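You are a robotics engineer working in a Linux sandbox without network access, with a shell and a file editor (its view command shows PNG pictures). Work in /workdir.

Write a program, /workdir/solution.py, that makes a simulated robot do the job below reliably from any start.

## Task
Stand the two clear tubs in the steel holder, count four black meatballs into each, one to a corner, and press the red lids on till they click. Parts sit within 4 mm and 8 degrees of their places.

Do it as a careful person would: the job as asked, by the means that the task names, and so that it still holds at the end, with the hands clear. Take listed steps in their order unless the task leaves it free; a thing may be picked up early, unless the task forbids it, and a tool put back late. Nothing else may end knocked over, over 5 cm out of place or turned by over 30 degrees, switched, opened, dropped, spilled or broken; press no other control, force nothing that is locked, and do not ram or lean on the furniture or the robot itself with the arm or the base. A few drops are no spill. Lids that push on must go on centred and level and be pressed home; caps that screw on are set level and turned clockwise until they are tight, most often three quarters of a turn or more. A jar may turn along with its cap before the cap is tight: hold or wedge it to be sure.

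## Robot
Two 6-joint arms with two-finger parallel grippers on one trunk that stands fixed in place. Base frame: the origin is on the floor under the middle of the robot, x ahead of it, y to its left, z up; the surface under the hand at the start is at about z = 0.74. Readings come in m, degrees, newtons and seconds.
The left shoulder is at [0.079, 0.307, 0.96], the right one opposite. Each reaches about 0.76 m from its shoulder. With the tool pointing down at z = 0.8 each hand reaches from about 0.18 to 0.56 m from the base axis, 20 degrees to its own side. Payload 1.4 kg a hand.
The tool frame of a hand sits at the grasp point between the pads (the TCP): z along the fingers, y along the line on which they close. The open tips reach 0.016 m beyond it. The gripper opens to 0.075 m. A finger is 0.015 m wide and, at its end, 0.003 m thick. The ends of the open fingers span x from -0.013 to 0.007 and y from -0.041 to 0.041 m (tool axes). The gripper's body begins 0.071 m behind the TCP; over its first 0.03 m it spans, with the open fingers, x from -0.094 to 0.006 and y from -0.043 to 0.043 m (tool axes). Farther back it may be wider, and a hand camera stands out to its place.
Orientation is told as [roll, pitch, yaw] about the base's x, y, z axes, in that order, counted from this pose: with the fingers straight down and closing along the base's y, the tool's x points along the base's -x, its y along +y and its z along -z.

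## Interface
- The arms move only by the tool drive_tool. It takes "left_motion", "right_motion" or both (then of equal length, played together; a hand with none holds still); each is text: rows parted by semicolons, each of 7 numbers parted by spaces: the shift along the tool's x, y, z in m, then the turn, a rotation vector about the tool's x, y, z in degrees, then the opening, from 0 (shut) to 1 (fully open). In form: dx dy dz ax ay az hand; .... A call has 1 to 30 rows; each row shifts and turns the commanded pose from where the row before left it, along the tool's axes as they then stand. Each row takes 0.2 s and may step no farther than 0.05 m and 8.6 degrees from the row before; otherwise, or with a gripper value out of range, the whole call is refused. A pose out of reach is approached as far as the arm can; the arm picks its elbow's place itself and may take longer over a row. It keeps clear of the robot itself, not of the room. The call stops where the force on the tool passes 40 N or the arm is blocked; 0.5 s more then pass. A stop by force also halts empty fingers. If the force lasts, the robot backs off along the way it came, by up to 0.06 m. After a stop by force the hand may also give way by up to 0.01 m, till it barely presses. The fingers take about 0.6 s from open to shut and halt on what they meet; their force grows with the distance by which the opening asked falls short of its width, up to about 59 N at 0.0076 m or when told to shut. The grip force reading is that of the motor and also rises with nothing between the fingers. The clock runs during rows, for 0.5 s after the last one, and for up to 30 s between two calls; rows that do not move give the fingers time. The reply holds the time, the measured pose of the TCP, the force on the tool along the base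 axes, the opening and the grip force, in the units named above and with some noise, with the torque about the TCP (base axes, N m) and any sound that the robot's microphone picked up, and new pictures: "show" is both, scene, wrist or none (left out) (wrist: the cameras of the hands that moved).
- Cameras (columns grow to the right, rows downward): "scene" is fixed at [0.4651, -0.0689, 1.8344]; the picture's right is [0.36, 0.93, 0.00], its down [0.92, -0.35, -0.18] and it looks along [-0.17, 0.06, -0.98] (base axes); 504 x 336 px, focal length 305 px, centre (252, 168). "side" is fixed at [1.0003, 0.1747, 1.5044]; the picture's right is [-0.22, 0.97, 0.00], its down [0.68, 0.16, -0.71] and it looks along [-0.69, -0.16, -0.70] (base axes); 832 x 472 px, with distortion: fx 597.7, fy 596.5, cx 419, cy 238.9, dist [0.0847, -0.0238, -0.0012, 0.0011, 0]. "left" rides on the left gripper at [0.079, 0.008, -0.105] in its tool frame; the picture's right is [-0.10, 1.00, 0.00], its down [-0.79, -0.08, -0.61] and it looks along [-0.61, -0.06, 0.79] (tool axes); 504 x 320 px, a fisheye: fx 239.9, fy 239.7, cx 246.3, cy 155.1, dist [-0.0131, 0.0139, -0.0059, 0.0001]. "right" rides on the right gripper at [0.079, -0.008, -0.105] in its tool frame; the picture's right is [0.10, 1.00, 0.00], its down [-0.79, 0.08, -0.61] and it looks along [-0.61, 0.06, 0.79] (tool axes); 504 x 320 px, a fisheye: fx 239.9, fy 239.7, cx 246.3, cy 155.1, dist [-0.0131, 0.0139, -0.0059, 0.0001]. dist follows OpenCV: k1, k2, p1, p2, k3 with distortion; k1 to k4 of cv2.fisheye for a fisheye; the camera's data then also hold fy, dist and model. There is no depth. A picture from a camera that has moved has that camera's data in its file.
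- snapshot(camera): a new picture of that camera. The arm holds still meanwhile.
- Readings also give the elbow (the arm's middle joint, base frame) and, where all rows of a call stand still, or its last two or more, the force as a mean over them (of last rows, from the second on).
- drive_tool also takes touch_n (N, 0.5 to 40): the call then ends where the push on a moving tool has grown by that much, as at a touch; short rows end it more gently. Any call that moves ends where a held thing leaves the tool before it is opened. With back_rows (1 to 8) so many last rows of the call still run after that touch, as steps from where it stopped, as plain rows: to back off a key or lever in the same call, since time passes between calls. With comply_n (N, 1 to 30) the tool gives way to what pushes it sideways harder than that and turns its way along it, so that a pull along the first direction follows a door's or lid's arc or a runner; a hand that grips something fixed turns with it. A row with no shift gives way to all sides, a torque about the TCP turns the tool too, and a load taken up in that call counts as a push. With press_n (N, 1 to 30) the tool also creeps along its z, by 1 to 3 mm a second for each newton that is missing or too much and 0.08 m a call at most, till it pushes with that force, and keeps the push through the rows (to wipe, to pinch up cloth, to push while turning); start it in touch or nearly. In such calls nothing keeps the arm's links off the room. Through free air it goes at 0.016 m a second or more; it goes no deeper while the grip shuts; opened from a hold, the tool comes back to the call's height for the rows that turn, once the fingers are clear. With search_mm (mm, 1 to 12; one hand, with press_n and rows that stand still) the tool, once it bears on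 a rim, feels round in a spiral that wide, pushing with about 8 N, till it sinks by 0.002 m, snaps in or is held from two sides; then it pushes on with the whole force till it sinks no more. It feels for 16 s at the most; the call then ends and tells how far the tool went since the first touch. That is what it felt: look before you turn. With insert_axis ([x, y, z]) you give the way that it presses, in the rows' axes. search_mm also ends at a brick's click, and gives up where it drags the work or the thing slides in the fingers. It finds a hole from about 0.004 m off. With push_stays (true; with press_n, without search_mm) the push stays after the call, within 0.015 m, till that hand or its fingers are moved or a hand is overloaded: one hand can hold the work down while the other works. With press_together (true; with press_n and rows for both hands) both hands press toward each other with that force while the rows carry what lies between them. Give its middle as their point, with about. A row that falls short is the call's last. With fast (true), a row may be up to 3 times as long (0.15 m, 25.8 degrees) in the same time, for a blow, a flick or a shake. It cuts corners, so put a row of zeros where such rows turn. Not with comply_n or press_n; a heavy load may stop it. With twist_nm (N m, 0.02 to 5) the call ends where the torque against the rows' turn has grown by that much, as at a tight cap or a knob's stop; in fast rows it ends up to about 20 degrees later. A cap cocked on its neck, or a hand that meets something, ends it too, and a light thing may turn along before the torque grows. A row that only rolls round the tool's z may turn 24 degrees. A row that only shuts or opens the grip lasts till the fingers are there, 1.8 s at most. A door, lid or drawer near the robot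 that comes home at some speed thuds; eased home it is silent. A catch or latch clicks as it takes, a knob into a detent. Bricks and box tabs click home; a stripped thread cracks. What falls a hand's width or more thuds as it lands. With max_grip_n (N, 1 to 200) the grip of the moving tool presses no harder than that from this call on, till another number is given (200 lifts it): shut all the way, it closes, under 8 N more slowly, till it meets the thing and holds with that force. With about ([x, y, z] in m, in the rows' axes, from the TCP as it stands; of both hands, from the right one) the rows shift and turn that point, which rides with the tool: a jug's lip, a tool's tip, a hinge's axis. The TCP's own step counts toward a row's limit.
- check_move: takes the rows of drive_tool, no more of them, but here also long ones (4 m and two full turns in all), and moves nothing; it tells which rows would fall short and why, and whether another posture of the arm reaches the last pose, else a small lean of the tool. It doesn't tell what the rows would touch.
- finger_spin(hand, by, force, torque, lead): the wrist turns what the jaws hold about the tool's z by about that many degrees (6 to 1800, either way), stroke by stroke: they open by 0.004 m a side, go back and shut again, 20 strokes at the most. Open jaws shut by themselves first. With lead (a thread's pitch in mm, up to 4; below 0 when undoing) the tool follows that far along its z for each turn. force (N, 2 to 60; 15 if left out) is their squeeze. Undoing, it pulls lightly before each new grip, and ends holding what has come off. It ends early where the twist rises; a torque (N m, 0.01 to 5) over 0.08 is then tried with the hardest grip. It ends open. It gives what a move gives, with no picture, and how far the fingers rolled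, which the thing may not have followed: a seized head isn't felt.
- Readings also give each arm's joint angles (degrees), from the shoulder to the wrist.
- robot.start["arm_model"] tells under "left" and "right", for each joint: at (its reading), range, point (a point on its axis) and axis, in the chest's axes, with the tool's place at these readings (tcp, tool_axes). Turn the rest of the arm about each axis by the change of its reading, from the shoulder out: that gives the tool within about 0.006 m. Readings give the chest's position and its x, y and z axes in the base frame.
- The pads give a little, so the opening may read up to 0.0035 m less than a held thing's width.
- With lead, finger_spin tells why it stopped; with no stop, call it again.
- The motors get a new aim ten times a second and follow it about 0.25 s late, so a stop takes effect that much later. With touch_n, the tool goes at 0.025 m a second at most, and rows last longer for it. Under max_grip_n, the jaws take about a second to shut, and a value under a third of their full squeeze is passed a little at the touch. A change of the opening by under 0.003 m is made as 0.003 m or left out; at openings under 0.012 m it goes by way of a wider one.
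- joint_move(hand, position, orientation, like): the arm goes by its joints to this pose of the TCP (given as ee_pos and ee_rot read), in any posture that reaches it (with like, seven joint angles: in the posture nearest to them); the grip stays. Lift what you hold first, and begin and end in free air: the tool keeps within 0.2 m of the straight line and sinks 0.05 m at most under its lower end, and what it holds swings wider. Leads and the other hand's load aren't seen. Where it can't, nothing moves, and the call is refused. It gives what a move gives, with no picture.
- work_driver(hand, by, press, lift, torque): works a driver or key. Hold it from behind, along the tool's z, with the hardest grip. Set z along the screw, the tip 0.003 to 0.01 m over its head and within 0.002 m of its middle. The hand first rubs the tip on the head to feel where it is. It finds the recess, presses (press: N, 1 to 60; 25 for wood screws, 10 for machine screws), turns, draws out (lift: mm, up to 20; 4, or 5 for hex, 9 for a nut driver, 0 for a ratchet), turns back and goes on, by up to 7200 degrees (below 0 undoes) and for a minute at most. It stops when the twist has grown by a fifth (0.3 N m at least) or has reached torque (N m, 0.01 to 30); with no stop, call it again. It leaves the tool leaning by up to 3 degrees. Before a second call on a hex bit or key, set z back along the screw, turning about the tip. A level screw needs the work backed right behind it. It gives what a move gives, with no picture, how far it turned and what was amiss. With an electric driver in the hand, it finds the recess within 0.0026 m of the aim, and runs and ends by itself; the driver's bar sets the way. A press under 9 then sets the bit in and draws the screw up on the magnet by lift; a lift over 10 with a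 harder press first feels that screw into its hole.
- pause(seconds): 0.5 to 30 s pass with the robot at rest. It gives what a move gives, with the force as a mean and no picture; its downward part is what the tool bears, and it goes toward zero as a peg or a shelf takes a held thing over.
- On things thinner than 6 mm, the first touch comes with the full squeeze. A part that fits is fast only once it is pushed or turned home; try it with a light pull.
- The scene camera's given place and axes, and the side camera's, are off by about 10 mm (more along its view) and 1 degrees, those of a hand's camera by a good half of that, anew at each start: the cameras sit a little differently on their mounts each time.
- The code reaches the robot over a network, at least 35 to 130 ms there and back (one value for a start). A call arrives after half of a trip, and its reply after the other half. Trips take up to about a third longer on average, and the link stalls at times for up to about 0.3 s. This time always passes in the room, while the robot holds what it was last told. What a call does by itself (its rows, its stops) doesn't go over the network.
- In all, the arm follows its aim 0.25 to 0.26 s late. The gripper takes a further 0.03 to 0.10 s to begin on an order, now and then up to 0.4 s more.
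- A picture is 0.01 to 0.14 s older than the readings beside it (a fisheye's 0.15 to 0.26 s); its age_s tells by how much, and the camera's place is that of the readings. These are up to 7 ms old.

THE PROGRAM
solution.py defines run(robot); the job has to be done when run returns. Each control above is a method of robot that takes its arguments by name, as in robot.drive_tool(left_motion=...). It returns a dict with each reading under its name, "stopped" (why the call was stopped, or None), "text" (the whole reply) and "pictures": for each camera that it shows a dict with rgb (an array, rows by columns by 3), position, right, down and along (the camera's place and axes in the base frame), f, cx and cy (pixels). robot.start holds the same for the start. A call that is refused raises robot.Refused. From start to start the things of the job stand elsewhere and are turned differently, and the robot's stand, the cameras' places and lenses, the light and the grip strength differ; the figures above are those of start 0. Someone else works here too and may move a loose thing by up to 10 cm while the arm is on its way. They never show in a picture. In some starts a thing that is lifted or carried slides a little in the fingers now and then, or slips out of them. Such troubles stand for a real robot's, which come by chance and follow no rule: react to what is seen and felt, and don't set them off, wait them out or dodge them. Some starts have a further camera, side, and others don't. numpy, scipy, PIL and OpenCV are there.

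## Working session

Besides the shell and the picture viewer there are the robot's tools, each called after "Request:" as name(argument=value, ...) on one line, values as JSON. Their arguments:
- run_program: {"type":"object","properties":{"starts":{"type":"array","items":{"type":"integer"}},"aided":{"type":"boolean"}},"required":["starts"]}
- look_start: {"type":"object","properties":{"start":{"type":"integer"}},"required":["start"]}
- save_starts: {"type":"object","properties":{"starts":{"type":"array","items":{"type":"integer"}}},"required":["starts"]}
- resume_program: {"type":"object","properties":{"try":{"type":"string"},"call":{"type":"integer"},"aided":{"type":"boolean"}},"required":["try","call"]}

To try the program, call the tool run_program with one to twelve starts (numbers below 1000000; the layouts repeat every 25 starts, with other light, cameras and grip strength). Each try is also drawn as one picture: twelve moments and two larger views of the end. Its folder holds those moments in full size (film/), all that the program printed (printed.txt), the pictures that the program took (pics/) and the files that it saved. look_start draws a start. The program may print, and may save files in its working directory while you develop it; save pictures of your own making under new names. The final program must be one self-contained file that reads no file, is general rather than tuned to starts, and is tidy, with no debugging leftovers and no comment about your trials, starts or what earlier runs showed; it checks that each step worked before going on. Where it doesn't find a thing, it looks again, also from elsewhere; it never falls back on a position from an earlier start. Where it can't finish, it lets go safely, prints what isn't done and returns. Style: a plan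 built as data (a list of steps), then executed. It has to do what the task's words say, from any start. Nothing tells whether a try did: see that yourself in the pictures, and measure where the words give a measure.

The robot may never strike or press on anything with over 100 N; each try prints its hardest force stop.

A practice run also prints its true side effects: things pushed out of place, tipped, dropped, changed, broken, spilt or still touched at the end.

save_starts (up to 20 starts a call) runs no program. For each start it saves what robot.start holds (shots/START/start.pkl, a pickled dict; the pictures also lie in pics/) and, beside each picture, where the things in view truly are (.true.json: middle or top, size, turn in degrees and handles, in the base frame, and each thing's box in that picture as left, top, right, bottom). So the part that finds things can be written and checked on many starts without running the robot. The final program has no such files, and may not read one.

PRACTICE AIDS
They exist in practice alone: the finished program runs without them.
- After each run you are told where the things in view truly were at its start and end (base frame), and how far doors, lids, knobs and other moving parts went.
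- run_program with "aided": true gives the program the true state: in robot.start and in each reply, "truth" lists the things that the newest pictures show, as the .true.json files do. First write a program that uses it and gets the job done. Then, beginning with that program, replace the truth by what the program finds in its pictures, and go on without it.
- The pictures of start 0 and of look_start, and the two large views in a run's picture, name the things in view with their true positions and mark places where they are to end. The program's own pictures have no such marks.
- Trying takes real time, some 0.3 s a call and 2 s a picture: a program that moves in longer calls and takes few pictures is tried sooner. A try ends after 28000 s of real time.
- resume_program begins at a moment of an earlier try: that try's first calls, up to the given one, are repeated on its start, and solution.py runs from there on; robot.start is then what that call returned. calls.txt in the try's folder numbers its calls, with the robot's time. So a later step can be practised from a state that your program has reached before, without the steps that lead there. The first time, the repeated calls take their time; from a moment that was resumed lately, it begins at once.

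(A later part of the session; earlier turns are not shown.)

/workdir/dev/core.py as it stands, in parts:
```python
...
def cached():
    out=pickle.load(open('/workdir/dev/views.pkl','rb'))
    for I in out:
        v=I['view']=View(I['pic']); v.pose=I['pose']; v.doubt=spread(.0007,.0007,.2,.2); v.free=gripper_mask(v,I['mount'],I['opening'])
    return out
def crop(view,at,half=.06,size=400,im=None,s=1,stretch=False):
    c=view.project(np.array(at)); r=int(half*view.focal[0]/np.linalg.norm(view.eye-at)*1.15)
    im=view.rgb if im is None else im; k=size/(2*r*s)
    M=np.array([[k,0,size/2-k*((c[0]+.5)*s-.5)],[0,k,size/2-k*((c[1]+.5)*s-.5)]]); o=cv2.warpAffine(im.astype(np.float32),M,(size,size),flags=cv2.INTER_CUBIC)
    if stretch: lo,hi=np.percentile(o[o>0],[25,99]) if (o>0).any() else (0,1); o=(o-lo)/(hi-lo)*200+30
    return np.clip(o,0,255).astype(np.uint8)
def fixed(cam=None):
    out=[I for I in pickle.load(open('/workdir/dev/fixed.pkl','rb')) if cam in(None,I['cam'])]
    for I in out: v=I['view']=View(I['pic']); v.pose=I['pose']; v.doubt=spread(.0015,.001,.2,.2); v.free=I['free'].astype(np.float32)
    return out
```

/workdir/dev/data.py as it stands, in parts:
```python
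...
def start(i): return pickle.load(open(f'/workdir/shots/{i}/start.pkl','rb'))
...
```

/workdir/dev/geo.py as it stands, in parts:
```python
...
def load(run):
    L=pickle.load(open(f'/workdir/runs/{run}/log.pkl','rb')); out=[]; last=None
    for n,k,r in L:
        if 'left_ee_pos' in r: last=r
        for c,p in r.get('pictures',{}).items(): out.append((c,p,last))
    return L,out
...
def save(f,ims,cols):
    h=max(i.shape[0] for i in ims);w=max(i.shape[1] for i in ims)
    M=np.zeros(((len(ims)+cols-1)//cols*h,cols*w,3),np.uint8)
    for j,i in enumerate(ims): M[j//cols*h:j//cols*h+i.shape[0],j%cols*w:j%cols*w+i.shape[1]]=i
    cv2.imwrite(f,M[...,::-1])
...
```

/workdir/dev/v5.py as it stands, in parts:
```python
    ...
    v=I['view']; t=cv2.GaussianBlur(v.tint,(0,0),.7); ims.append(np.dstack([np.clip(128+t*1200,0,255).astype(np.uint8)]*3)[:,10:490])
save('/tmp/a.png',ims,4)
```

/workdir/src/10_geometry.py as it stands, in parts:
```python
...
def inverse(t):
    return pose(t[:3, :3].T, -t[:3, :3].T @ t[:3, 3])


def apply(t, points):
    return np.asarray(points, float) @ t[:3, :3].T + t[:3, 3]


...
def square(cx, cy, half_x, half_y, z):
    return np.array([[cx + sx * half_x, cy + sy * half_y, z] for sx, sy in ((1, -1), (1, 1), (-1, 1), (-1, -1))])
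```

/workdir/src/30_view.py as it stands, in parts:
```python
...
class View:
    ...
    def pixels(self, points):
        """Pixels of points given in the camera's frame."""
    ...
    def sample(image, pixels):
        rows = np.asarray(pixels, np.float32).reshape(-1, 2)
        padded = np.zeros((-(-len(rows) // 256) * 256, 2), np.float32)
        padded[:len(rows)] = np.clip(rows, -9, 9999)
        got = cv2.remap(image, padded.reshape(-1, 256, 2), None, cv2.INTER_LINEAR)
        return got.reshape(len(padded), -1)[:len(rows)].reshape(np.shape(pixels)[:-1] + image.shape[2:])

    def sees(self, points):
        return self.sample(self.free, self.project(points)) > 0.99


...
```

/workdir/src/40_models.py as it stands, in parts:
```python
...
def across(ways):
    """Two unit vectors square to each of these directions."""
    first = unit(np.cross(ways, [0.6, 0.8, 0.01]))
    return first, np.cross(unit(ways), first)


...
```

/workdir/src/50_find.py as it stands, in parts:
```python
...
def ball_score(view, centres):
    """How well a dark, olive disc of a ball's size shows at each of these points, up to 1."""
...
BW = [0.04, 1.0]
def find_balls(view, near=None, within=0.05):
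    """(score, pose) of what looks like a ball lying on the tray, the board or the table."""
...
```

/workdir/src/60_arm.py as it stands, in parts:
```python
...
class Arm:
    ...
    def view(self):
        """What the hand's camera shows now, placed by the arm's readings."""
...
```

View /workdir/start0/pics/000_side.png

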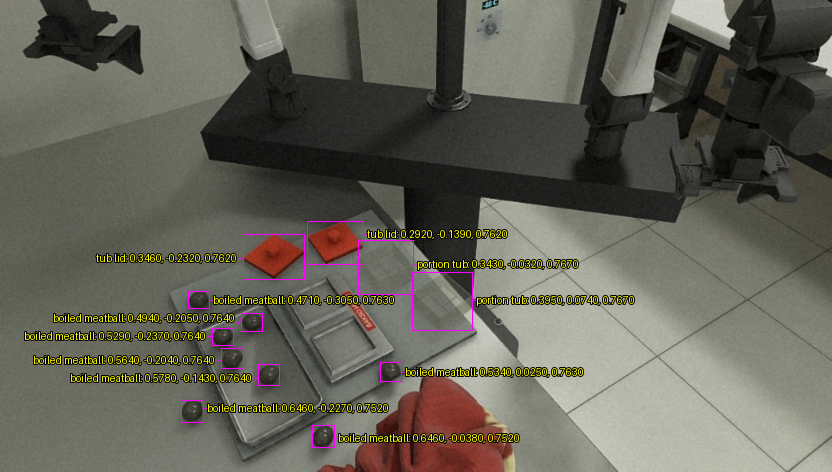

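```bash
cd /workdir; cat dev/lay.py dev/data.py dev/t_ball.py dev/t_find.py dev/x3.py dev/cache.py; OMP_NUM_THREADS=1 python dev/lay.py | cut -c1-330
```

```text
from core import *
def station(i):
    T=data.truth(i); h=data.named(T,'holder')
    b=h[0]['centre'] if h else (.4646,-.0826)
    k=np.round((np.array(b[:2])-[.4293,-.0472])/.035355); return flat(*(np.array([.4293,-.0472])+k*.035355),.75,-135*DEG)
if __name__=='__main__':
  print(set(t['name'] for i in range(25) for t in data.truth(i)))
  for i in range(25):
    F=station(i); T=data.truth(i); f=lambda t:(apply(inverse(F),t['centre'])*1e3).round().astype(int).tolist()
    print(i,F[:2,3].round(3),'tub',[f(t)+[int(wrap(t['yaw']+135,90)),t['tilt']] for t in data.named(T,'portion')],'lid',[f(t)+[int(wrap(t['yaw']+135,90)),t['tilt']] for t in data.named(T,'lid')])
    print('    ',' '.join('%d,%d,%d'%tuple(f(t)) for t in data.named(T,'ball')))
  print(data.named(data.truth(1),'shirt'))
import pickle,json,numpy as np,glob,os
def start(i): return pickle.load(open(f'/workdir/shots/{i}/start.pkl','rb'))
def truth(i):
    T={}
    for f in glob.glob(f'/workdir/shots/{i}/pics/*.true.json'):
        for x in json.load(open(f))['things']:
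            T[(x['name'],tuple(x['centre']))]=x
    return list(T.values())
def named(t,n): return [x for x in t if n in x['name']]
from core import *
from multiprocessing import Pool
V=fixed('scene')+fixed('side')[::2]+cached()[::5]
def one(k):
    I=V[k]; v=I['view']; B=find_balls(v); T=[t[1] for t in I['truth'] if 'ball' in t[0]]; o=[]; hit=set()
    for t in T:
        m=[k for k,(s,p) in enumerate(B) if np.linalg.norm(p[:2,3]-t[:2])<.011]; hit|=set(m)
        if v.sees(square(*t[:2],.014,.014,t[2])).all(): o.append((B[m[0]][0] if m else 0,np.linalg.norm(B[m[0]][1][:2,3]-t[:2])*1e3 if m else 0,*t[:2]*1e3))
    f=[(s,*p[:2,3]*1e3) for k,(s,p) in enumerate(B) if k not in hit]
    return I['start'],I.get('cam','hand'),o,f
if __name__=='__main__':
  with Pool(2) as P: R=P.map(one,range(len(V)))
  for cam in('scene','side','hand'):
    o=np.array([x for r in R if r[1]==cam for x in r[2]]); print(cam,len(o),np.percentile(o[:,0],[0,2,5,10,25,50]),'err',np.percentile(o[:,1],[50,90,100]))
    print('  weak',[(r[0],round(float(x[0]),2),int(x[2]),int(x[3])) for r in R if r[1]==cam for x in r[2] if x[0]<.55][:22])
    print('  false',[(r[0],round(float(x[0]),2),int(x[1]),int(x[2])) for r in R if r[1]==cam for x in r[3] if x[0]>.45][:22])
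from core import *
from lay import station
import time
def fixed_views():
    out=[]
    for i in range(25):
        S=data.start(i); F=station(i); T=data.truth(i)
        class R: start=S
        for c in('scene','side'):
            v=View(S['pictures'][c])
            for h in('left','right'):
                A=Arm(R,h); C,r=A.spheres(A.angles,.075); C=apply(inverse(v.told),C[0]); P=A.chain.forward(A.angles)[2][0]
                C=np.r_[C,apply(inverse(v.told),np.linspace(P[0],P[2],6))]; r=np.r_[r,[.05]*6]
                v.free=v.free.copy()
                for p,q in zip(C,r):
                    if p[2]>.1: cv2.circle(v.free,tuple(v.pixels(p).round().astype(int).tolist()),int((q+.015)*v.focal[0]/p[2]),0,-1)
            G,fit=find_station(v)
            if G is None: print(i,c,'no station'); continue
            v.pose=inverse(fit.pose)
            b=slab(*SHELF); cover(v,v.free,apply(inverse(v.told),list(itertools.product(*zip(b[1],b[2])))),5)
            out.append(dict(start=i,cam=c,pic=S['pictures'][c],pose=v.pose,free=v.free>0,truth=[(t['name'],apply(inverse(F),t['centre']),(t.get('yaw',0)+135)*DEG,t.get('tilt',0)) for t in T]))
    return out
pickle.dump(fixed_views(),open('fixed.pkl','wb'))
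def hand_at(at,yaw,pitch=0): return pose(turn([0,0,yaw*DEG])@turn([0,-pitch*DEG,0])@TOOL_DOWN,at)
def run(robot):
    robot=Rec(robot)
    try: go(robot)
    finally: dump()
def go(robot):
    H=[t for t in robot.truth if t['name']=='tub holder'][0]['centre']; F=flat(H[0],H[1],.75,-135*DEG)
    L,A=Arm(robot,'left'),Arm(robot,'right')
    for a in(L,A): a.station=F
    def things(n):
        robot.snapshot(camera='side')
        return [(apply(inverse(F),t['centre']),t['yaw']+135,t['tilt']) for t in robot.truth if n in t['name']]
    def show(n): note(n,[((p*1e3).round(1).tolist(),y,t) for p,y,t in things(n)])
    L.swing(L.reach(inverse(F)@hand_at([.25,.42,1.0],20))[0][0])
    A.swing(A.reach(inverse(F)@hand_at([.3,-.4,1.0],0))[0][0])
    note(A.find_mount(),six_of(inverse(A.told_mount)@A.mount)*U)
    def look():
        p=A.pose; v=A.picture(); ok=A.register(v); note('look',ok,np.r_[A.pose[:3,3]-p[:3,3],turn_of(A.pose[:3,:3]@p[:3,:3].T)]*U); return v
    def to(g,**k):
        n=len(LOG); s=A.settle(g,**k); note('settle',len(LOG)-n,s,six_of(inverse(A.pose)@g)*U,'F',A.force)
    def sw(g):
        q,room=A.reach(g); A.swing(q[0]); note('swing',np.degrees(room),six_of(inverse(A.pose)@g)*U)
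    for g in(hand_at([0,0,.16],150),hand_at([-.02,0,.12],100),hand_at([0,0,.12],200)): sw(g); look()
    # tub
    p,y,t=max(things('portion'),key=lambda x:x[0][0]); y=180+wrap(y,90)
    sw(hand_at([*p[:2],.075],y)); look(); to(hand_at([*p[:2],.058],y)); look(); to(hand_at([*p[:2],.058],y))
    to(hand_at([*p[:2],.031],y),tries=2); look()
    A.set_fingers(0,12); note('grip',A.opening,A.reply['right_grasp_force']); look(); show('portion')
    to(hand_at([*p[:2],.07],y),tries=1); look(); show('portion')
    P=POCKETS[1]
    sw(hand_at([*P,.07],180)); look(); to(hand_at([*P,.056],180)); look(); to(hand_at([*P,.056],180)); show('portion')
    to(hand_at([*P,.039],180),tries=2,speed=.03); look(); show('portion')
    A.set_fingers(.075,200); look(); show('portion')
    to(hand_at([*P,.08],180),tries=1); look(); show('portion')
    T=min(things('portion'),key=lambda x:np.linalg.norm(x[0][:2]-P))[0]
    # balls
    balls=sorted([b[0] for b in things('ball') if b[0][2]>.0135],key=lambda b:-b[0])
    for b,c,h,yaw in zip(balls,((1,1),(-1,-1),(1,-1),(-1,1)),(.05,.05,.05,.05),(150,150,150,150)):
        A.set_fingers(.042)
        sw(hand_at([*b[:2],.085],yaw)); look(); to(hand_at([*b[:2],.05],yaw)); look()
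        to(hand_at([*b[:2],b[2]+.010],yaw),tries=2); A.set_fingers(0,5); note('grip',A.opening,A.reply['right_grasp_force']); look()
        to(hand_at([*b[:2],.085],yaw),tries=1)
        xy=T[:2]+np.array(c)*.016
        sw(hand_at([*xy,.085],yaw)); look(); to(hand_at([*xy,.07],yaw)); look(); to(hand_at([*xy,.057],yaw));
        near=lambda: note('   in tub',[((q[0]-T)*1e3).round(1).tolist()+[q[2]] for q in things('ball') if np.linalg.norm(q[0][:2]-T[:2])<.05])
        near(); A.set_fingers(.036); look(); near()
        to(hand_at([*xy,.085],yaw),tries=1)
    look(); show('portion'); near()
    # lid
    T=min(things('portion'),key=lambda x:np.linalg.norm(x[0][:2]-P)); ty=wrap(T[1],90); T=T[0]
    p,y,t=max(things('lid'),key=lambda x:x[0][1]); y=180+wrap(y,90)
    A.set_fingers(.04)
    sw(hand_at([*p[:2],.085],y)); look(); to(hand_at([*p[:2],.055],y)); look(); to(hand_at([*p[:2],.055],y))
    to(hand_at([*p[:2],.027],y),tries=3); look()
    A.set_fingers(0,30); note('grip',A.opening,A.reply['right_grasp_force']); look(); show('lid')
    to(hand_at([*p[:2],.09],y),tries=1); look(); show('lid')
    top=PLATE_TOP+.034+.027
    sw(hand_at([*T[:2],.09],180+ty)); look(); to(hand_at([*T[:2],top+.006],180+ty)); look(); to(hand_at([*T[:2],top+.006],180+ty)); show('lid')
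    to(hand_at([*T[:2],top-.003],180+ty),tries=1,speed=.02); look(); show('lid'); show('portion')
    for n in(8,15,25):
        A.send([],6,press_n=n); note('press',n,A.pose[:3,3]*1e3,A.force); show('lid')
    A.set_fingers(.04,200); note(A.pose[:3,3]*1e3)
    to(hand_at([*T[:2],.11],180+ty),tries=3); look(); show('lid'); show('portion'); near()
    note(np.degrees(A.friction),np.degrees(A.droop))
# registered views of the early runs, with the truth in the station frame
from core import *
from lay import station
def mount_of(p,r,h):
    v=View(p); mount=inverse(tool_of(r,h))@v.told
    D=np.diag(np.square([.004,.004,.007,.007,.007,.007])); C=carry_over(mount)
    f=fit_edges(v,lambda e:gripper_edges(h,r[h+'_gripper_width']),inverse(mount),C@D@C.T,mask=v.lens)
    return inverse(f.pose)
def local(T,F): return [(t['name'],apply(inverse(F),t['centre']),(t.get('yaw',0)+135)*DEG,t.get('tilt',0)) for t in T]
out=[]
for run,i in(('004_start1',1),('004_start7',7),('004_start16',16),('003_start6',6)):
    L,P=load(run); F=station(i); T=local(data.truth(i),F)
    for h in('left','right'):
        Q=[x for x in P if x[0]==h]; mount=mount_of(Q[0][1],Q[0][2],h); nominal=inverse(tool_of(Q[0][2],h))@View(Q[0][1]).told
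        for c,p,r in Q[6 if i!=6 else 2:]:
            v=View(p); v.free=gripper_mask(v,mount,r[h+'_gripper_width'])
            tool=inverse(F)@v.told@inverse(nominal); v.pose=tool@mount
            C=carry_over(pose(None,tool[:3,3]+[0,0,.08])); D=C@spread(.012,.01,4,3)@C.T
            seen=inverse(v.pose); best=None
            for e in label_ends(v,PLATE_TOP):
                for ee in(e,e[::-1]):
                    o=pin_to_label(v,seen,D,ee)
                    if o[2]<25 and(best is None or o[2]<best[2]): best=o
            if best:
                f=fit_edges(v,station_edges,best[0],best[1],holder_boxes())
                if f.support>.6: out.append(dict(pic=p,pose=inverse(f.pose),mount=mount,opening=r[h+'_gripper_width'],truth=T,start=i,hand=h))
print(len(out)); pickle.dump(out,open('/workdir/dev/views.pkl','wb'))
{'boiled meatball', 'portion tub', 'grey work board', 'tub lid', 'tub holder', 'red t-shirt'}
0 [ 0.47 -0.08] tub [[-61, -160, 17, 6, 0], [50, -122, 17, 0, 0]] lid [[162, -82, 12, 0, 0], [190, 22, 12, 22, 0]]
     -160,97,2 153,162,13 -26,230,2 66,107,14 -37,123,14 -125,-27,13 16,156,14 64,155,14
1 [ 0.43 -0.05] tub [[-135, -141, 16, -6, 15], [50, -122, 17, 0, 0]] lid [[162, -82, 12, 0, 0], [162, 48, 12, 0, 0]]
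     -87,95,14 -134,220,3 15,108,14 65,107,14 -41,227,3 178,128,13 16,155,14 63,155,14
2 [ 0.43 -0.05] tub [[-112, -109, 17, -6, 0], [42, -156, 17, 23, 0]] lid [[162, -82, 12, 0, 0], [162, 48, 12, 0, 0]]
     -85,112,14 142,164,13 15,108,14 66,108,14 -103,171,14 -35,154,14 16,155,14 63,155,14
3 [ 0.43 -0.19] tub [[-90, -116, 17, 11, 0], [23, -136, 17, 2, 0]] lid [[162, -82, 12, 0, 0], [164, 64, 12, 6, 0]]
     -86,112,14 -179,37,1 15,108,14 66,108,14 191,-13,13 -170,-35,3 177,157,13 63,155,14
4 [ 0.43 -0.12] tub [[-108, -163, 17, 5, 0], [40, -136, 17, -31, 0]] lid [[162, -81, 12, 0, 0], [184, 48, 12, 37, 0]]
     -81,217,3 191,148,13 -87,138,14 65,107,14 -72,-95,13 120,150,13 -145,14,3 64,154,14
5 [ 0.43 -0.12] tub [[-85, -134, 17, -44, 0], [50, -122, 17, 0, 0]] lid [[162, -81, 12, 0, 0], [162, 49, 12, 0, 0]]
     -172,-24,1 -32,112,14 29,97,14 137,119,13 -87,153,14 -35,154,14 -162,201,3 198,134,13
6 [ 0.39 -0.08] tub [[-60, -122, 17, 0, 0], [50, -122, 17, 0, 0]] lid [[162, -82, 12, 0, 0], [193, 19, 12, -34, 0]]
     -143,-55,3 -121,-174,13 161,154,13 65,108,14 -124,44,13 -55,106,14 -4,125,14 64,155,14
7 [ 0.39 -0.08] tub [[-111, -150, 17, 14, 0], [50, -152, 17, 36, 0]] lid [[162, -82, 12, 0, 0], [198, 31, 12, 19, 0]]
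     -123,13,13 34,99,14 121,131,13 186,132,13 -129,213,3 -36,154,14 118,182,13 64,155,14
8 [ 0.5  -0.12] tub [[-50, -162, 17, 11, 0], [62, -150, 17, -43, 0]] lid [[163, -82, 12, 0, 0], [198, 27, 12, 3, 0]]
     -172,26,1 -32,112,14 -37,-86,13 151,145,13 -87,153,14 10,167,14 128,23,13 64,154,14
9 [ 0.43 -0.05] tub [[-59, -122, 17, 0, 0], [26, -109, 17, 7, 0]] lid [[162, -82, 12, 0, 0], [149, 75, 12, -8, 0]]
     -160,-173,3 -166,46,3 -127,-103,13 197,150,13 -87,153,14 144,-14,13 -31,94,14 63,155,14
10 [ 0.5  -0.12] tub [[-78, -113, 17, 15, 0], [58, -163, 17, 22, 0]] lid [[163, -82, 12, 0, 0], [190, 64, 12, 44, 0]]
     -22,-201,3 -32,112,14 -128,57,13 65,108,14 -68,219,3 -89,157,14 52,162,14 135,178,13
11 [0.5  0.02] tub [[-60, -122, 17, 0, 0], [48, -159, 17, 16, 0]] lid [[162, -82, 12, 0, 0], [162, 48, 12, 0, 0]]
     -4,112,14 -152,-144,3 78,164,14 58,-86,13 -75,248,1 174,172,13 -143,212,3 162,117,13
12 [ 0.39 -0.08] tub [[-81, -152, 17, -8, 0], [50, -122, 17, 0, 0]] lid [[162, -82, 12, 0, 0], [188, 35, 12, -15, 0]]
     -148,71,3 -33,111,14 -164,183,1 65,108,14 -128,-12,13 -51,171,14 151,120,13 64,155,14
13 [ 0.54 -0.01] tub [[-60, -122, 17, 0, 0], [46, -108, 17, -13, 0]] lid [[162, -81, 12, 0, 0], [158, 138, 12, -44, 0]]
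     -14,165,14 -127,-43,13 128,56,13 -163,-8,3 139,-9,13 -6,92,14 63,117,14 -158,-102,2
14 [ 0.43 -0.19] tub [[-96, -124, 17, -28, 0], [51, -152, 17, 15, 0]] lid [[162, -82, 12, 0, 0], [162, 48, 12, 0, 0]]
     -94,134,14 -167,46,1 -20,240,3 66,108,14 -83,218,3 -11,109,14 155,127,13 63,155,14
15 [ 0.47 -0.01] tub [[-70, -146, 17, 35, 0], [76, -152, 17, 5, 0]] lid [[163, -82, 12, 0, 0], [163, 48, 12, 0, 0]]
     -36,101,14 -67,214,3 15,108,14 66,107,14 -122,25,13 42,-84,13 -147,208,3 184,162,13
16 [ 0.43 -0.05] tub [[-98, -114, 17, 2, 0], [50, -122, 17, 0, 0]] lid [[162, -82, 12, 0, 0], [162, 48, 12, 0, 0]]
     -85,112,14 -150,-47,3 -19,-151,13 168,174,13 -66,168,14 178,119,13 16,155,14 63,155,14
17 [ 0.43 -0.05] tub [[-128, -135, 17, -20, 0], [50, -121, 17, 0, 0]] lid [[178, -43, 12, -5, 0], [162, 48, 12, 0, 0]]
     64,100,14 -127,55,13 15,108,14 -48,-198,3 -82,240,1 -100,111,14 136,131,13 63,155,14
18 [ 0.47 -0.15] tub [[-60, -122, 17, 0, 0], [50, -122, 17, 0, 0]] lid [[162, -82, 12, 0, 0], [174, 59, 12, 10, 0]]
     -145,18,2 -33,112,14 -127,-93,13 66,108,14 -165,-42,3 -35,153,14 15,156,14 174,156,13
19 [ 0.43 -0.05] tub [[-90, -128, 17, -2, 0], [50, -122, 17, 0, 0]] lid [[155, -70, 12, 1, 0], [162, 48, 12, 0, 0]]
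     -46,92,14 -151,-51,3 15,108,14 65,107,14 -87,153,14 -35,154,14 151,139,13 -168,19,3
20 [ 0.47 -0.15] tub [[-60, -122, 17, 0, 0], [61, -136, 17, -15, 0]] lid [[162, -82, 12, 0, 0], [176, 11, 12, 14, 0]]
     -169,16,1 -33,112,14 15,108,14 182,137,13 -155,182,2 -35,153,14 15,156,14 -170,-100,3
21 [ 0.47 -0.08] tub [[-98, -167, 17, -8, 0], [50, -122, 17, 0, 0]] lid [[162, -82, 12, 0, 0], [181, 39, 12, 9, 0]]
     -85,112,14 -13,98,14 -33,-89,13 66,107,14 -144,-101,3 183,145,13 -85,237,1 64,155,14
22 [ 0.47 -0.08] tub [[-60, -122, 17, 0, 0], [50, -122, 17, 0, 0]] lid [[173, -58, 12, 1, 0], [156, 73, 12, 1, 0]]
     -168,2,3 -33,112,14 16,108,14 142,146,13 -87,153,14 -35,153,14 16,156,14 64,155,14
23 [ 0.5  -0.12] tub [[-63, -160, 17, -17, 0], [67, -139, 17, -14, 0]] lid [[163, -82, 12, 0, 0], [164, 31, 12, 24, 0]]
     -177,129,1 2,91,14 80,172,14 65,108,14 161,173,13 -53,135,14 -92,218,3 154,123,13
24 [ 0.39 -0.08] tub [[-107, -148, 17, -22, 0], [55, -106, 17, -12, 0]] lid [[162, -82, 12, 0, 0], [150, 152, 12, 10, 0]]
     -168,26,1 -33,111,14 -10,251,1 65,108,14 131,12,13 -58,171,14 160,78,13 64,155,14
[{'name': 'red t-shirt', 'centre': [0.632, 0.148, 0.784], 'corners': [[0.624, 0.246, 0.801], [0.518, 0.134, 0.743], [0.691, -0.002, 0.747], [0.764, 0.136, 0.742]], 'top_z': 0.884, 'own_corners': [[0.572, 0.076, 0.743], [0.626, 0.169, 0.742], [0.667, 0.0, 0.752], [0.541, 0.141, 0.741]], 'lies_open': 0.12, 'neck': [0.733, 0.203, 0
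```

```bash
cd /workdir/dev; cat > t_ball2.py <<'E'
from core import *
V=cached()[::3]; T=[]
for I in V:
    v=I['view']
    for t in I['truth']:
        if 'ball' in t[0] and v.sees(square(*t[1][:2],.016,.016,t[1][2])).all():
            fine=np.stack(np.meshgrid(*[np.arange(-6,6.1,1)/1000]*2,[0]),-1).reshape(-1,3)
            s=ball_score(v,t[1]+fine); T.append((s.max(),I,t[1],np.linalg.norm(v.eye-t[1])))
d=np.array([t[3] for t in T]); s=np.array([t[0] for t in T])
for lo,hi in((0,.17),(.17,.22),(.22,.28),(.28,.35),(.35,1)): m=(d>lo)&(d<=hi); print(lo,m.sum(),np.percentile(s[m],[0,5,25,50]) if m.any() else '')
T=[t for t in T if t[3]<.3]; T.sort(key=lambda t:t[0]); ims=[]
for s,I,p,d in T[:36:2]+T[-6:]:
    im=crop(I['view'],p,.03,150); cv2.putText(im,'%.2f s%d d%d'%(s,I['start'],d*1e3),(2,12),0,.4,(0,255,0)); ims.append(im)
cv2.imwrite('/tmp/a.png',np.vstack([np.hstack(ims[i:i+8]) for i in(0,8,16)])[...,::-1])
E
OMP_NUM_THREADS=1 python t_ball2.py; python -c "
import data; m=data.start(0)['arm_model']['right']; print(m['range']); print(m['point']); print(m['at'])"
```

```text
0 0 
0.17 6 [0.67 0.68 0.72 0.75]
0.22 32 [0.44 0.53 0.62 0.71]
0.28 93 [-0.01  0.24  0.5   0.59]
0.35 48 [0.13 0.19 0.37 0.56]
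[[-148.0, 173.0], [-88.0, 118.0], [0.0, 0.0], [2.0, 175.0], [-88.0, 88.0], [2.0, 178.0], [-118.0, 118.0]]
[[0.06, -0.3, -0.0409], [0.0744, -0.3139, 0.0], [0.0744, -0.3139, 0.0], [0.0894, -0.3286, 0.2632], [0.268, -0.5024, 0.302], [0.2964, -0.53, 0.228], [0.2677, -0.5028, 0.1927]]
[-44.22, 4.56, 0.0, 90.34, 85.07, 90.82, -43.65]
```

View /tmp/a.png

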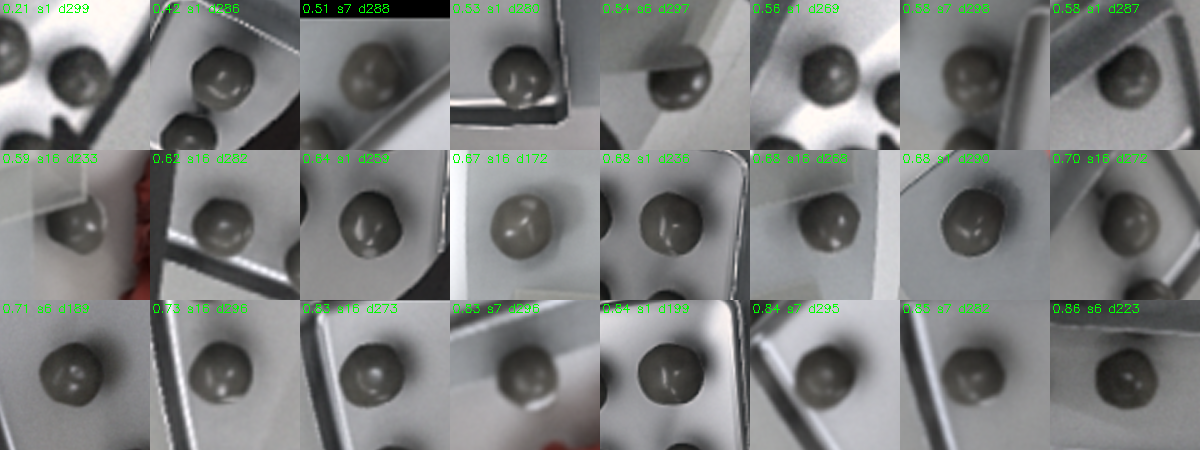

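```bash
cd /workdir/dev; cat > t_ball3.py <<'E'
from core import *
from multiprocessing import Pool
V=fixed('scene')+fixed('side')+cached()[::2]
def feats(view,centres):
    local = apply(inverse(view.pose), centres)
    middle = view.pixels(local)[..., None, :]
    first, second = (view.pixels(local + BALL_RADIUS * way)[..., None, :] - middle for way in across(local))
    angles = np.arange(14)[:, None] * np.pi / 7
    spokes = np.cos(angles) * first + np.sin(angles) * second
    channels = cv2.GaussianBlur(np.dstack([np.log(view.value + 8), view.tint, view.red / (view.light + 15)]), (0, 0), 0.6)
    core, inner, outer = (view.sample(channels, middle + share * spokes) for share in (0.4, 0.72, 1.27))
    clear = view.sample(view.free, middle + 1.27 * spokes) > 0.99
    c=np.median(core[..., 0], -1)[..., None]
    contrast = np.tanh((outer[..., 0] - np.maximum(inner[..., 0], c)) / 0.35)
    n=np.maximum(clear.sum(-1), 10)
    outline = (contrast * clear).sum(-1) / n
    o2=(np.tanh((outer[..., 0] - inner[..., 0]) / 0.15)*clear).sum(-1)/n
    olive = np.median(np.concatenate([core[..., 1], inner[..., 1]], -1), -1)
    uneven = np.abs(inner[..., 0] - c).mean(-1)
    return np.stack([outline,o2,olive,olive-np.median(outer[...,1],-1),np.median(core[...,2],-1),uneven,np.median(np.abs(inner[...,0]-c),-1),np.sort(contrast,-1)[...,3],c[...,0]-np.log(np.median(view.value)+8),np.median(outer[...,0],-1)-c[...,0]],-1)
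def one(k):
    I=V[k]; v=I['view']; BW[:]=[-1,0]; B=find_balls(v); T=[t[1] for t in I['truth'] if 'ball' in t[0]]; o=[]
    for s,p in B:
        d=np.linalg.norm(v.eye-p[:3,3]); e=min(np.linalg.norm(p[:2,3]-t[:2]) for t in T)
        if 'cam' not in I and d>.36: continue
        o.append([['scene','side','hand'].index(I.get('cam','hand')),I['start'],e,d,*p[:2,3],*feats(v,p[None,:3,3])[0]])
    for t in T:
        d=np.linalg.norm(v.eye-t)
        if v.sees(square(*t[:2],.014,.014,t[2])).all() and ('cam' in I or d<.33) and not any(np.linalg.norm(p[:2,3]-t[:2])<.011 for s,p in B): print('miss',I.get('cam'),I['start'],(t*1e3).round(),round(d,2))
    return o
if __name__=='__main__':
  with Pool(2) as P: R=np.array(sum(P.map(one,range(len(V))),[]))
  np.save('ballf.npy',R); np.set_printoptions(precision=3)
  for c in range(3):
    r=R[R[:,0]==c]; t=r[:,2]<.011; print(c,t.sum(),(~t).sum())
    for m in(t,~t): print(np.percentile(r[m,6:],[2,10,50,90,98],axis=0))
E
OMP_NUM_THREADS=1 python t_ball3.py
```

```text
miss scene 23 [ 80. 172.  14.] 0.98
miss side 1 [-87.  95.  14.] 0.86
miss side 2 [-85. 112.  14.] 0.86
miss side 3 [-86. 112.  14.] 0.85
miss side 3 [ 15. 108.  14.] 0.91
miss side 4 [-87. 138.  14.] 1.15
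miss side 4 [-145.   14.    3.] 1.12
miss side 5 [-172.  -24.    1.] 0.78
miss side 5 [29. 97. 14.] 0.92
miss side 5 [-87. 153.  14.] 0.86
miss side 6 [-143.  -55.    3.] 0.76
miss side 24 [-58. 171.  14.] 1.28
miss None 1 [ 65. 107.  14.] 0.28
miss None 1 [-87.  95.  14.] 0.32
miss None 7 [121. 131.  13.] 0.29
miss None 7 [121. 131.  13.] 0.33
miss None 16 [-66. 168.  14.] 0.3
miss None 16 [-150.  -47.    3.] 0.31
miss scene 2 [-103.  171.   14.] 1.29
miss scene 4 [120. 150.  13.] 1.01
miss side 8 [-172.   26.    1.] 1.08
miss side 8 [-87. 153.  14.] 1.12
miss side 8 [ 10. 167.  14.] 1.19
miss side 9 [-87. 153.  14.] 1.16
miss side 9 [-31.  94.  14.] 1.2
miss side 10 [ -22. -201.    3.] 1.01
miss side 10 [ 65. 108.  14.] 0.79
miss side 10 [-68. 219.   3.] 0.85
miss side 10 [-89. 157.  14.] 0.87
miss side 10 [ 52. 162.  14.] 0.78
miss side 10 [135. 178.  13.] 0.73
miss side 15 [-36. 101.  14.] 0.86
miss side 15 [-122.   25.   13.] 0.79
miss side 16 [-85. 112.  14.] 0.85
miss side 16 [-66. 168.  14.] 0.89
miss side 19 [-46.  92.  14.] 0.81
miss side 19 [-87. 153.  14.] 0.78
miss side 21 [-85. 112.  14.] 0.83
miss side 21 [-13.  98.  14.] 0.88
miss side 21 [ 66. 107.  14.] 0.93
miss side 22 [-168.    2.    3.] 0.9
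miss side 22 [-35. 153.  14.] 0.78
miss side 23 [ 2. 91. 14.] 1.23
miss side 23 [ 80. 172.  14.] 1.29
miss side 23 [-53. 135.  14.] 1.19
miss None 7 [121. 131.  13.] 0.3
miss None 7 [121. 131.  13.] 0.3
0 179 199
[[ 0.61   0.764  0.024  0.036  0.02   0.084  0.068  0.418 -0.859  0.302]
 [ 0.734  0.977  0.032  0.048  0.025  0.11   0.103  0.649 -0.769  0.387]
 [ 0.912  1.     0.051  0.069  0.036  0.187  0.184  0.901 -0.578  0.618]
 [ 0.983  1.     0.069  0.088  0.047  0.277  0.273  0.981 -0.447  0.917]
 [ 0.988  1.     0.074  0.104  0.06   0.309  0.322  0.99  -0.4    1.045]]
[[ 0.402  0.471 -0.036 -0.136 -0.032  0.029  0.015 -0.314 -1.681  0.025]
 [ 0.411  0.541 -0.03  -0.01  -0.028  0.041  0.022 -0.05  -1.155  0.144]
 [ 0.478  0.649 -0.015  0.    -0.015  0.097  0.068  0.094 -0.499  0.325]
 [ 0.633  0.801  0.017  0.014  0.017  0.257  0.218  0.301 -0.229  0.591]
 [ 0.739  0.897  0.034  0.03   0.045  0.309  0.311  0.451 -0.135  0.751]]
1 148 267
[[ 0.526  0.659  0.021  0.031  0.016  0.113  0.081  0.282 -0.862  0.31 ]
 [ 0.623  0.831  0.033  0.049  0.025  0.144  0.126  0.47  -0.77   0.378]
 [ 0.811  0.993  0.047  0.069  0.037  0.201  0.192  0.754 -0.642  0.565]
 [ 0.941  1.     0.063  0.087  0.051  0.253  0.255  0.95  -0.48   0.949]
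 [ 0.974  1.     0.072  0.111  0.068  0.336  0.331  0.989 -0.446  1.104]]
[[ 0.404  0.507 -0.037 -0.029 -0.039  0.043  0.026 -0.115 -1.684  0.114]
 [ 0.419  0.563 -0.029 -0.011 -0.026  0.085  0.053 -0.023 -1.478  0.201]
 [ 0.5    0.688 -0.009  0.003 -0.007  0.187  0.135  0.179 -0.87   0.396]
 [ 0.661  0.849  0.02   0.025  0.022  0.319  0.262  0.53  -0.374  0.703]
 [ 0.854  0.973  0.052  0.046  0.06   0.49   0.494  0.821 -0.249  1.021]]
2 280 289
[[ 0.57   0.679  0.002  0.001  0.001  0.135  0.105 -1.    -1.349  0.338]
 [ 0.665  0.759  0.016  0.019  0.012  0.182  0.148 -0.068 -1.127  0.512]
 [ 0.84   0.973  0.036  0.045  0.029  0.251  0.228  0.804 -0.828  0.766]
 [ 0.937  1.     0.055  0.07   0.049  0.392  0.4    0.936 -0.608  1.053]
 [ 0.978  1.     0.062  0.08   0.057  1.769  0.59   0.974 -0.403  1.235]]
[[ 0.408  0.474 -0.041 -0.038 -0.04   0.022  0.017 -1.    -1.631 -0.042]
 [ 0.423  0.531 -0.034 -0.019 -0.034  0.079  0.043 -1.    -1.144  0.131]
 [ 0.482  0.674 -0.018 -0.004 -0.015  0.173  0.136  0.078 -0.532  0.361]
 [ 0.657  0.836  0.016  0.018  0.013  0.572  0.365  0.441 -0.194  0.654]
 [ 0.767  0.948  0.042  0.036  0.044  1.983  0.903  0.696  0.084  0.946]]
```

```bash
cd /workdir/dev; cat > t_ball4.py <<'E'
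import numpy as np
from scipy.optimize import minimize
np.set_printoptions(precision=2,suppress=True,linewidth=200)
R=np.load('ballf.npy'); y=R[:,2]<.011; ok=y|(R[:,2]>.02); R,y=R[ok],y[ok]; F=R[:,6:]
outline,o2,olive,rel,red,un,un2,q,bright,con=F.T
def fit(X,names):
    X=np.c_[X,np.ones(len(X))]; s=X.std(0)+1e-9; s[-1]=1
    f=lambda w:np.logaddexp(0,-(2*y-1)*(X/s@w)).sum()+.05*(w[:-1]**2).sum()
    w=minimize(f,np.zeros(X.shape[1])).x; z=X/s@w; print(names,w/s,'loss %.1f'%f(w),'err',((z>0)&~y).sum(),((z<0)&y).sum()); return z
cl=np.clip
fit(np.c_[outline],'outline'); fit(np.c_[o2],'o2')
fit(np.c_[outline,cl(rel,-.01,.05)],'outline rel'); fit(np.c_[o2,cl(rel,-.01,.05)],'o2 rel');fit(np.c_[o2,cl(olive,-.02,.03)],'o2 olive')
fit(np.c_[o2,outline,cl(rel,-.01,.05),cl(olive,-.02,.03)],'o2 outline rel olive')
z=fit(np.c_[(o2+outline)/2,cl(rel,0,.04)+cl(olive,-.02,.02),np.maximum(-1.2-bright,0)],'mix')
for c in range(3):
    m=R[:,0]==c; print(c,np.percentile(z[m&y],[0,2,10,50]),np.sort(z[m&~y])[-8:])
print(np.c_[R[:,:6]*[1,1,1e3,1,1e3,1e3],F,z][(z>1)&~y])
E
python t_ball4.py
```

```text
outline [ 20.55 -13.49] loss 258.9 err 45 56
o2 [ 18.65 -15.33] loss 334.5 err 59 74
outline rel [ 16.94 133.35 -14.23] loss 105.3 err 20 19
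o2 rel [ 11.85 128.79 -12.47] loss 156.5 err 24 31
o2 olive [ 12.96 130.98 -12.47] loss 180.1 err 34 29
o2 outline rel olive [ -8.02  24.37 100.95  68.25 -12.9 ] loss 92.8 err 19 18
mix [ 16.14  98.24   1.15 -15.16] loss 116.0 err 23 18
0 [-2.38  2.22  4.25  6.16] [-1.17 -1.09 -1.   -0.34 -0.2   0.58  0.91  1.  ]
1 [-1.45  0.33  2.23  5.27] [0.81 0.92 1.07 1.43 1.62 1.62 1.72 3.57]
2 [-4.49 -1.95  1.04  4.87] [0.66 0.83 1.63 2.34 2.58 3.09 3.27 3.54]
[[   1.      0.    393.21    1.17  201.26 -261.82    0.59    0.83    0.05    0.03    0.03    0.26    0.13    0.3    -1.67    0.27    1.72]
 [   1.      5.     20.41    0.91   10.41   88.93    0.65    0.85    0.02    0.03    0.02    0.24    0.21    0.5    -0.92    0.58    1.62]
 [   1.     10.    146.25    0.73  241.17   76.82    0.52    0.83    0.08    0.06    0.15    0.17    0.19    0.49   -0.24    0.39    1.62]
 [   1.     11.    216.42    1.38  220.25 -229.54    0.68    0.86    0.05    0.04    0.04    0.28    0.17    0.28   -1.55    0.7     3.57]
 [   1.     11.    167.61    1.35  187.64 -192.57    0.6     0.82    0.03    0.03    0.01    0.1     0.1     0.48   -0.78    0.41    1.43]
 [   1.     22.    110.86    0.85 -197.06  140.15    0.48    0.85    0.05    0.04    0.07    0.43    0.28    0.35   -0.42    0.47    1.07]
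 [   2.      7.     22.16    0.35  123.52  203.63    0.49    0.95    0.05    0.05    0.04    0.28    0.18    0.36   -0.6     0.57    2.34]
 [   2.      7.     23.78    0.35 -122.31  190.41    0.79    0.94    0.04    0.03    0.04    0.2     0.15    0.68   -0.75    0.68    3.27]
 [   2.      7.     20.56    0.33 -124.93  193.07    0.81    0.89    0.04    0.03    0.02    0.19    0.14    0.84   -0.83    0.8     3.54]
 [   2.      7.    323.32    0.29  189.89 -191.41    0.76    0.96    0.01    0.02    0.01    0.29    0.19    0.57   -1.6     0.61    2.58]
 [   2.     16.     59.2     0.31 -166.67    9.73    0.57    0.78    0.09    0.06    0.18    0.17    0.15   -0.85   -0.53    0.39    1.63]
 [   2.      6.     23.9     0.32 -135.87 -192.58    0.79    0.89    0.03    0.03    0.03    0.34    0.31    0.75   -0.7     0.86    3.09]]
```

```bash
cd /workdir/dev; python -c "
import data,numpy as np
for i in range(25):
    S=data.start(i); print(i,S['left_ee_pos'],S['right_ee_pos'],np.round(S['left_joint angles']).astype(int),np.round(S['right_joint angles']).astype(int),np.round(S['pictures']['scene']['position'],2),list(S['pictures'])[1:] if 'side' not in S['pictures'] else '')
"; ls /workdir/runs; cat /workdir/runs/005_start16/printed.txt | tail -20 | cut -c1-250; cat geo.py | tail -25
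```

```text
0 [0.2901, 0.413, 0.9662] [0.222, -0.5041, 1.0221] [-22   7   0 101  74  91 -21] [-44   5   0  90  85  91 -44] [ 0.47 -0.07  1.83] 
1 [0.3242, 0.0904, 0.9673] [0.2978, -0.1564, 1.0159] [35 21  0 82 76 91 34] [27 10  0 86 84 91 27] [0.46 0.08 2.06] 
2 [0.2707, 0.0443, 0.9665] [0.3319, -0.2212, 0.9923] [46 19  0 85 75 91 45] [15 11  0 90 79 91 14] [0.56 0.05 2.03] 
3 [0.315, 0.3443, 0.9652] [0.2715, -0.2874, 0.9637] [ -9   8   0 100  74  90  -8] [  3  -4   0 112  72  90   2] [0.37 0.24 1.73] 
4 [0.2632, 0.0839, 0.9948] [0.3039, -0.2505, 0.9641] [42 12  0 88 79 91 41] [  9   4   0 104  72  89   9] [0.52 0.18 1.66] 
5 [0.2724, 0.0357, 0.9668] [0.3598, -0.3215, 0.965] [46 21  0 83 76 91 45] [-4 15  0 90 74 89 -5] [ 0.76 -0.02  2.02] 
6 [0.2722, 0.0447, 0.9669] [0.2952, -0.2629, 1.0269] [45 19  0 85 75 91 45] [ 7  2  0 92 86 89  7] [0.45 0.03 2.02] 
7 [0.2698, 0.0618, 0.9658] [0.2988, -0.2599, 0.9645] [44 16  0 90 73 91 43] [  8   2   0 106  71  90   8] [0.61 0.07 1.68] 
8 [0.2668, 0.0681, 0.9656] [0.3385, -0.2127, 0.9902] [43 14  0 91 73 91 42] [16 13  0 88 79 91 15] [ 0.5  -0.02  1.69] 
9 [0.3185, 0.1064, 0.9656] [0.3042, -0.147, 0.9646] [33 19  0 86 75 91 32] [28 11  0 96 72 91 28] [0.52 0.16 2.04] 
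10 [0.2747, 0.019, 0.9678] [0.332, -0.2214, 0.9638] [48 23  0 79 77 91 47] [14 11  0 96 72 91 14] [ 0.82 -0.27  1.97] 
11 [0.3152, 0.1216, 0.9648] [0.2914, -0.1591, 1.0004] [31 16  0 90 74 91 31] [26  8  0 92 80 89 26] [ 0.68 -0.16  1.67] 
12 [0.2625, 0.0638, 0.9919] [0.3344, -0.2112, 0.9647] [43 14  0 86 79 89 42] [15 12  0 94 73 90 15] [0.56 0.17 1.67] 
13 [0.3087, 0.1252, 0.9655] [0.2618, -0.457, 1.0085] [31 15  0 91 74 90 30] [-33   6   0  92  83  90 -32] [ 0.65 -0.17  1.71] 
14 [0.2764, 0.0037, 0.9683] [0.2401, -0.312, 1.0209] [49 26  0 75 78 91 48] [ -3 -10   0 105  85  89  -5] [ 0.65 -0.15  1.66] 
15 [0.2588, 0.0925, 1.0136] [0.3051, -0.132, 0.9653] [41 10  0 86 83 90 40] [30 13  0 93 73 89 29] [0.59 0.02 2.08] 
16 [0.3078, 0.1373, 0.966] [0.2486, -0.4768, 1.0182] [30 13  0 93 73 91 29] [-37   5   0  91  84  90 -36] [ 0.17 -0.11  1.76] 
17 [0.2714, 0.0542, 1.0076] [0.274, -0.198, 1.0255] [44 18  0 77 84 91 44] [22  1  0 93 85 91 22] [0.61 0.12 1.66] 
18 [0.2916, 0.4074, 0.9646] [0.3133, -0.244, 0.9645] [-21   7   0 101  74  91 -20] [ 11   6   0 102  72  90  10] [0.45 0.23 1.77] 
19 [0.3205, 0.1041, 0.9662] [0.3037, -0.1456, 1.0127] [33 19  0 85 75 91 32] [29 12  0 84 84 91 28] [0.58 0.07 2.01] 
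20 [0.2726, 0.037, 0.9673] [0.2216, -0.5053, 1.0109] [46 20  0 83 76 91 45] [-45   4   0  93  82  91 -44] [ 0.11 -0.19  1.74] 
21 [0.304, 0.1454, 1.0133] [0.3519, -0.1873, 0.9647] [29 12  0 84 83 91 28] [19 17  0 88 74 91 18] [ 0.58 -0.11  2.06] 
22 [0.2642, 0.0584, 0.9999] [0.3199, -0.2375, 0.9924] [44 16  0 82 81 89 43] [12  8  0 93 78 91 12] [0.62 0.07 1.65] 
23 [0.2736, 0.0181, 0.9673] [0.3535, -0.3091, 0.9647] [48 24  0 78 77 91 47] [-1 14  0 92 73 91 -2] [0.69 0.04 1.68] 
24 [0.2721, 0.0443, 0.9662] [0.2838, -0.279, 1.0272] [45 19  0 86 74 91 44] [ 5 -1  0 95 85 90  4] [ 0.45 -0.07  1.71] 
003_start6
004_start1
004_start16
004_start7
005_start16
006_start16
006_start7
def tool(r,h): return T_(rpy2R(r[h+'_ee_rot']),r[h+'_ee_pos'])
def save(f,ims,cols):
    h=max(i.shape[0] for i in ims);w=max(i.shape[1] for i in ims)
    M=np.zeros(((len(ims)+cols-1)//cols*h,cols*w,3),np.uint8)
    for j,i in enumerate(ims): M[j//cols*h:j//cols*h+i.shape[0],j%cols*w:j%cols*w+i.shape[1]]=i
    cv2.imwrite(f,M[...,::-1])
class Arm:
    def __init__(s,m):
        k=[0,1,3,4,5,6]; s.at=np.radians(m['at'])[k]; s.pt=np.array(m['point'])[k]+[0,0,.96]; s.ax=np.array(m['axis'])[k]; s.ax/=np.linalg.norm(s.ax,axis=1)[:,None]
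        R=np.array(m['tool_axes']).T;u,_,v=np.linalg.svd(R); s.T=T_(u@v,np.array(m['tcp'])+[0,0,.96]); s.rng=np.radians(m['range'])[k]
    def fk(s,q,jac=False):
        T=np.eye(4);A=[];P=[]
        for a,p,d in zip(s.ax,s.pt,q-s.at):
            A.append(T[:3,:3]@a);P.append(tf(T,p))
            R=Rot.from_rotvec(a*d).as_matrix();T=T@T_(R,p-R@p)
        T=T@s.T
        if jac: A=np.array(A);return T,np.vstack([np.cross(A,T[:3,3]-np.array(P)).T,A.T])
        return T
    def ik(s,G,q):
        for i in range(30):
            T,J=s.fk(q,True); e=np.r_[G[:3,3]-T[:3,3],Rot.from_matrix(G[:3,:3]@T[:3,:3].T).as_rotvec()]
            q=q+np.linalg.solve(J.T@J+1e-6*np.eye(6),J.T@e)
        return q
def qof(r,h): return np.radians(r[h+'_joint angles'])[[0,1,3,4,5,6]]
np.set_printoptions(precision=2,suppress=True,linewidth=200)
```

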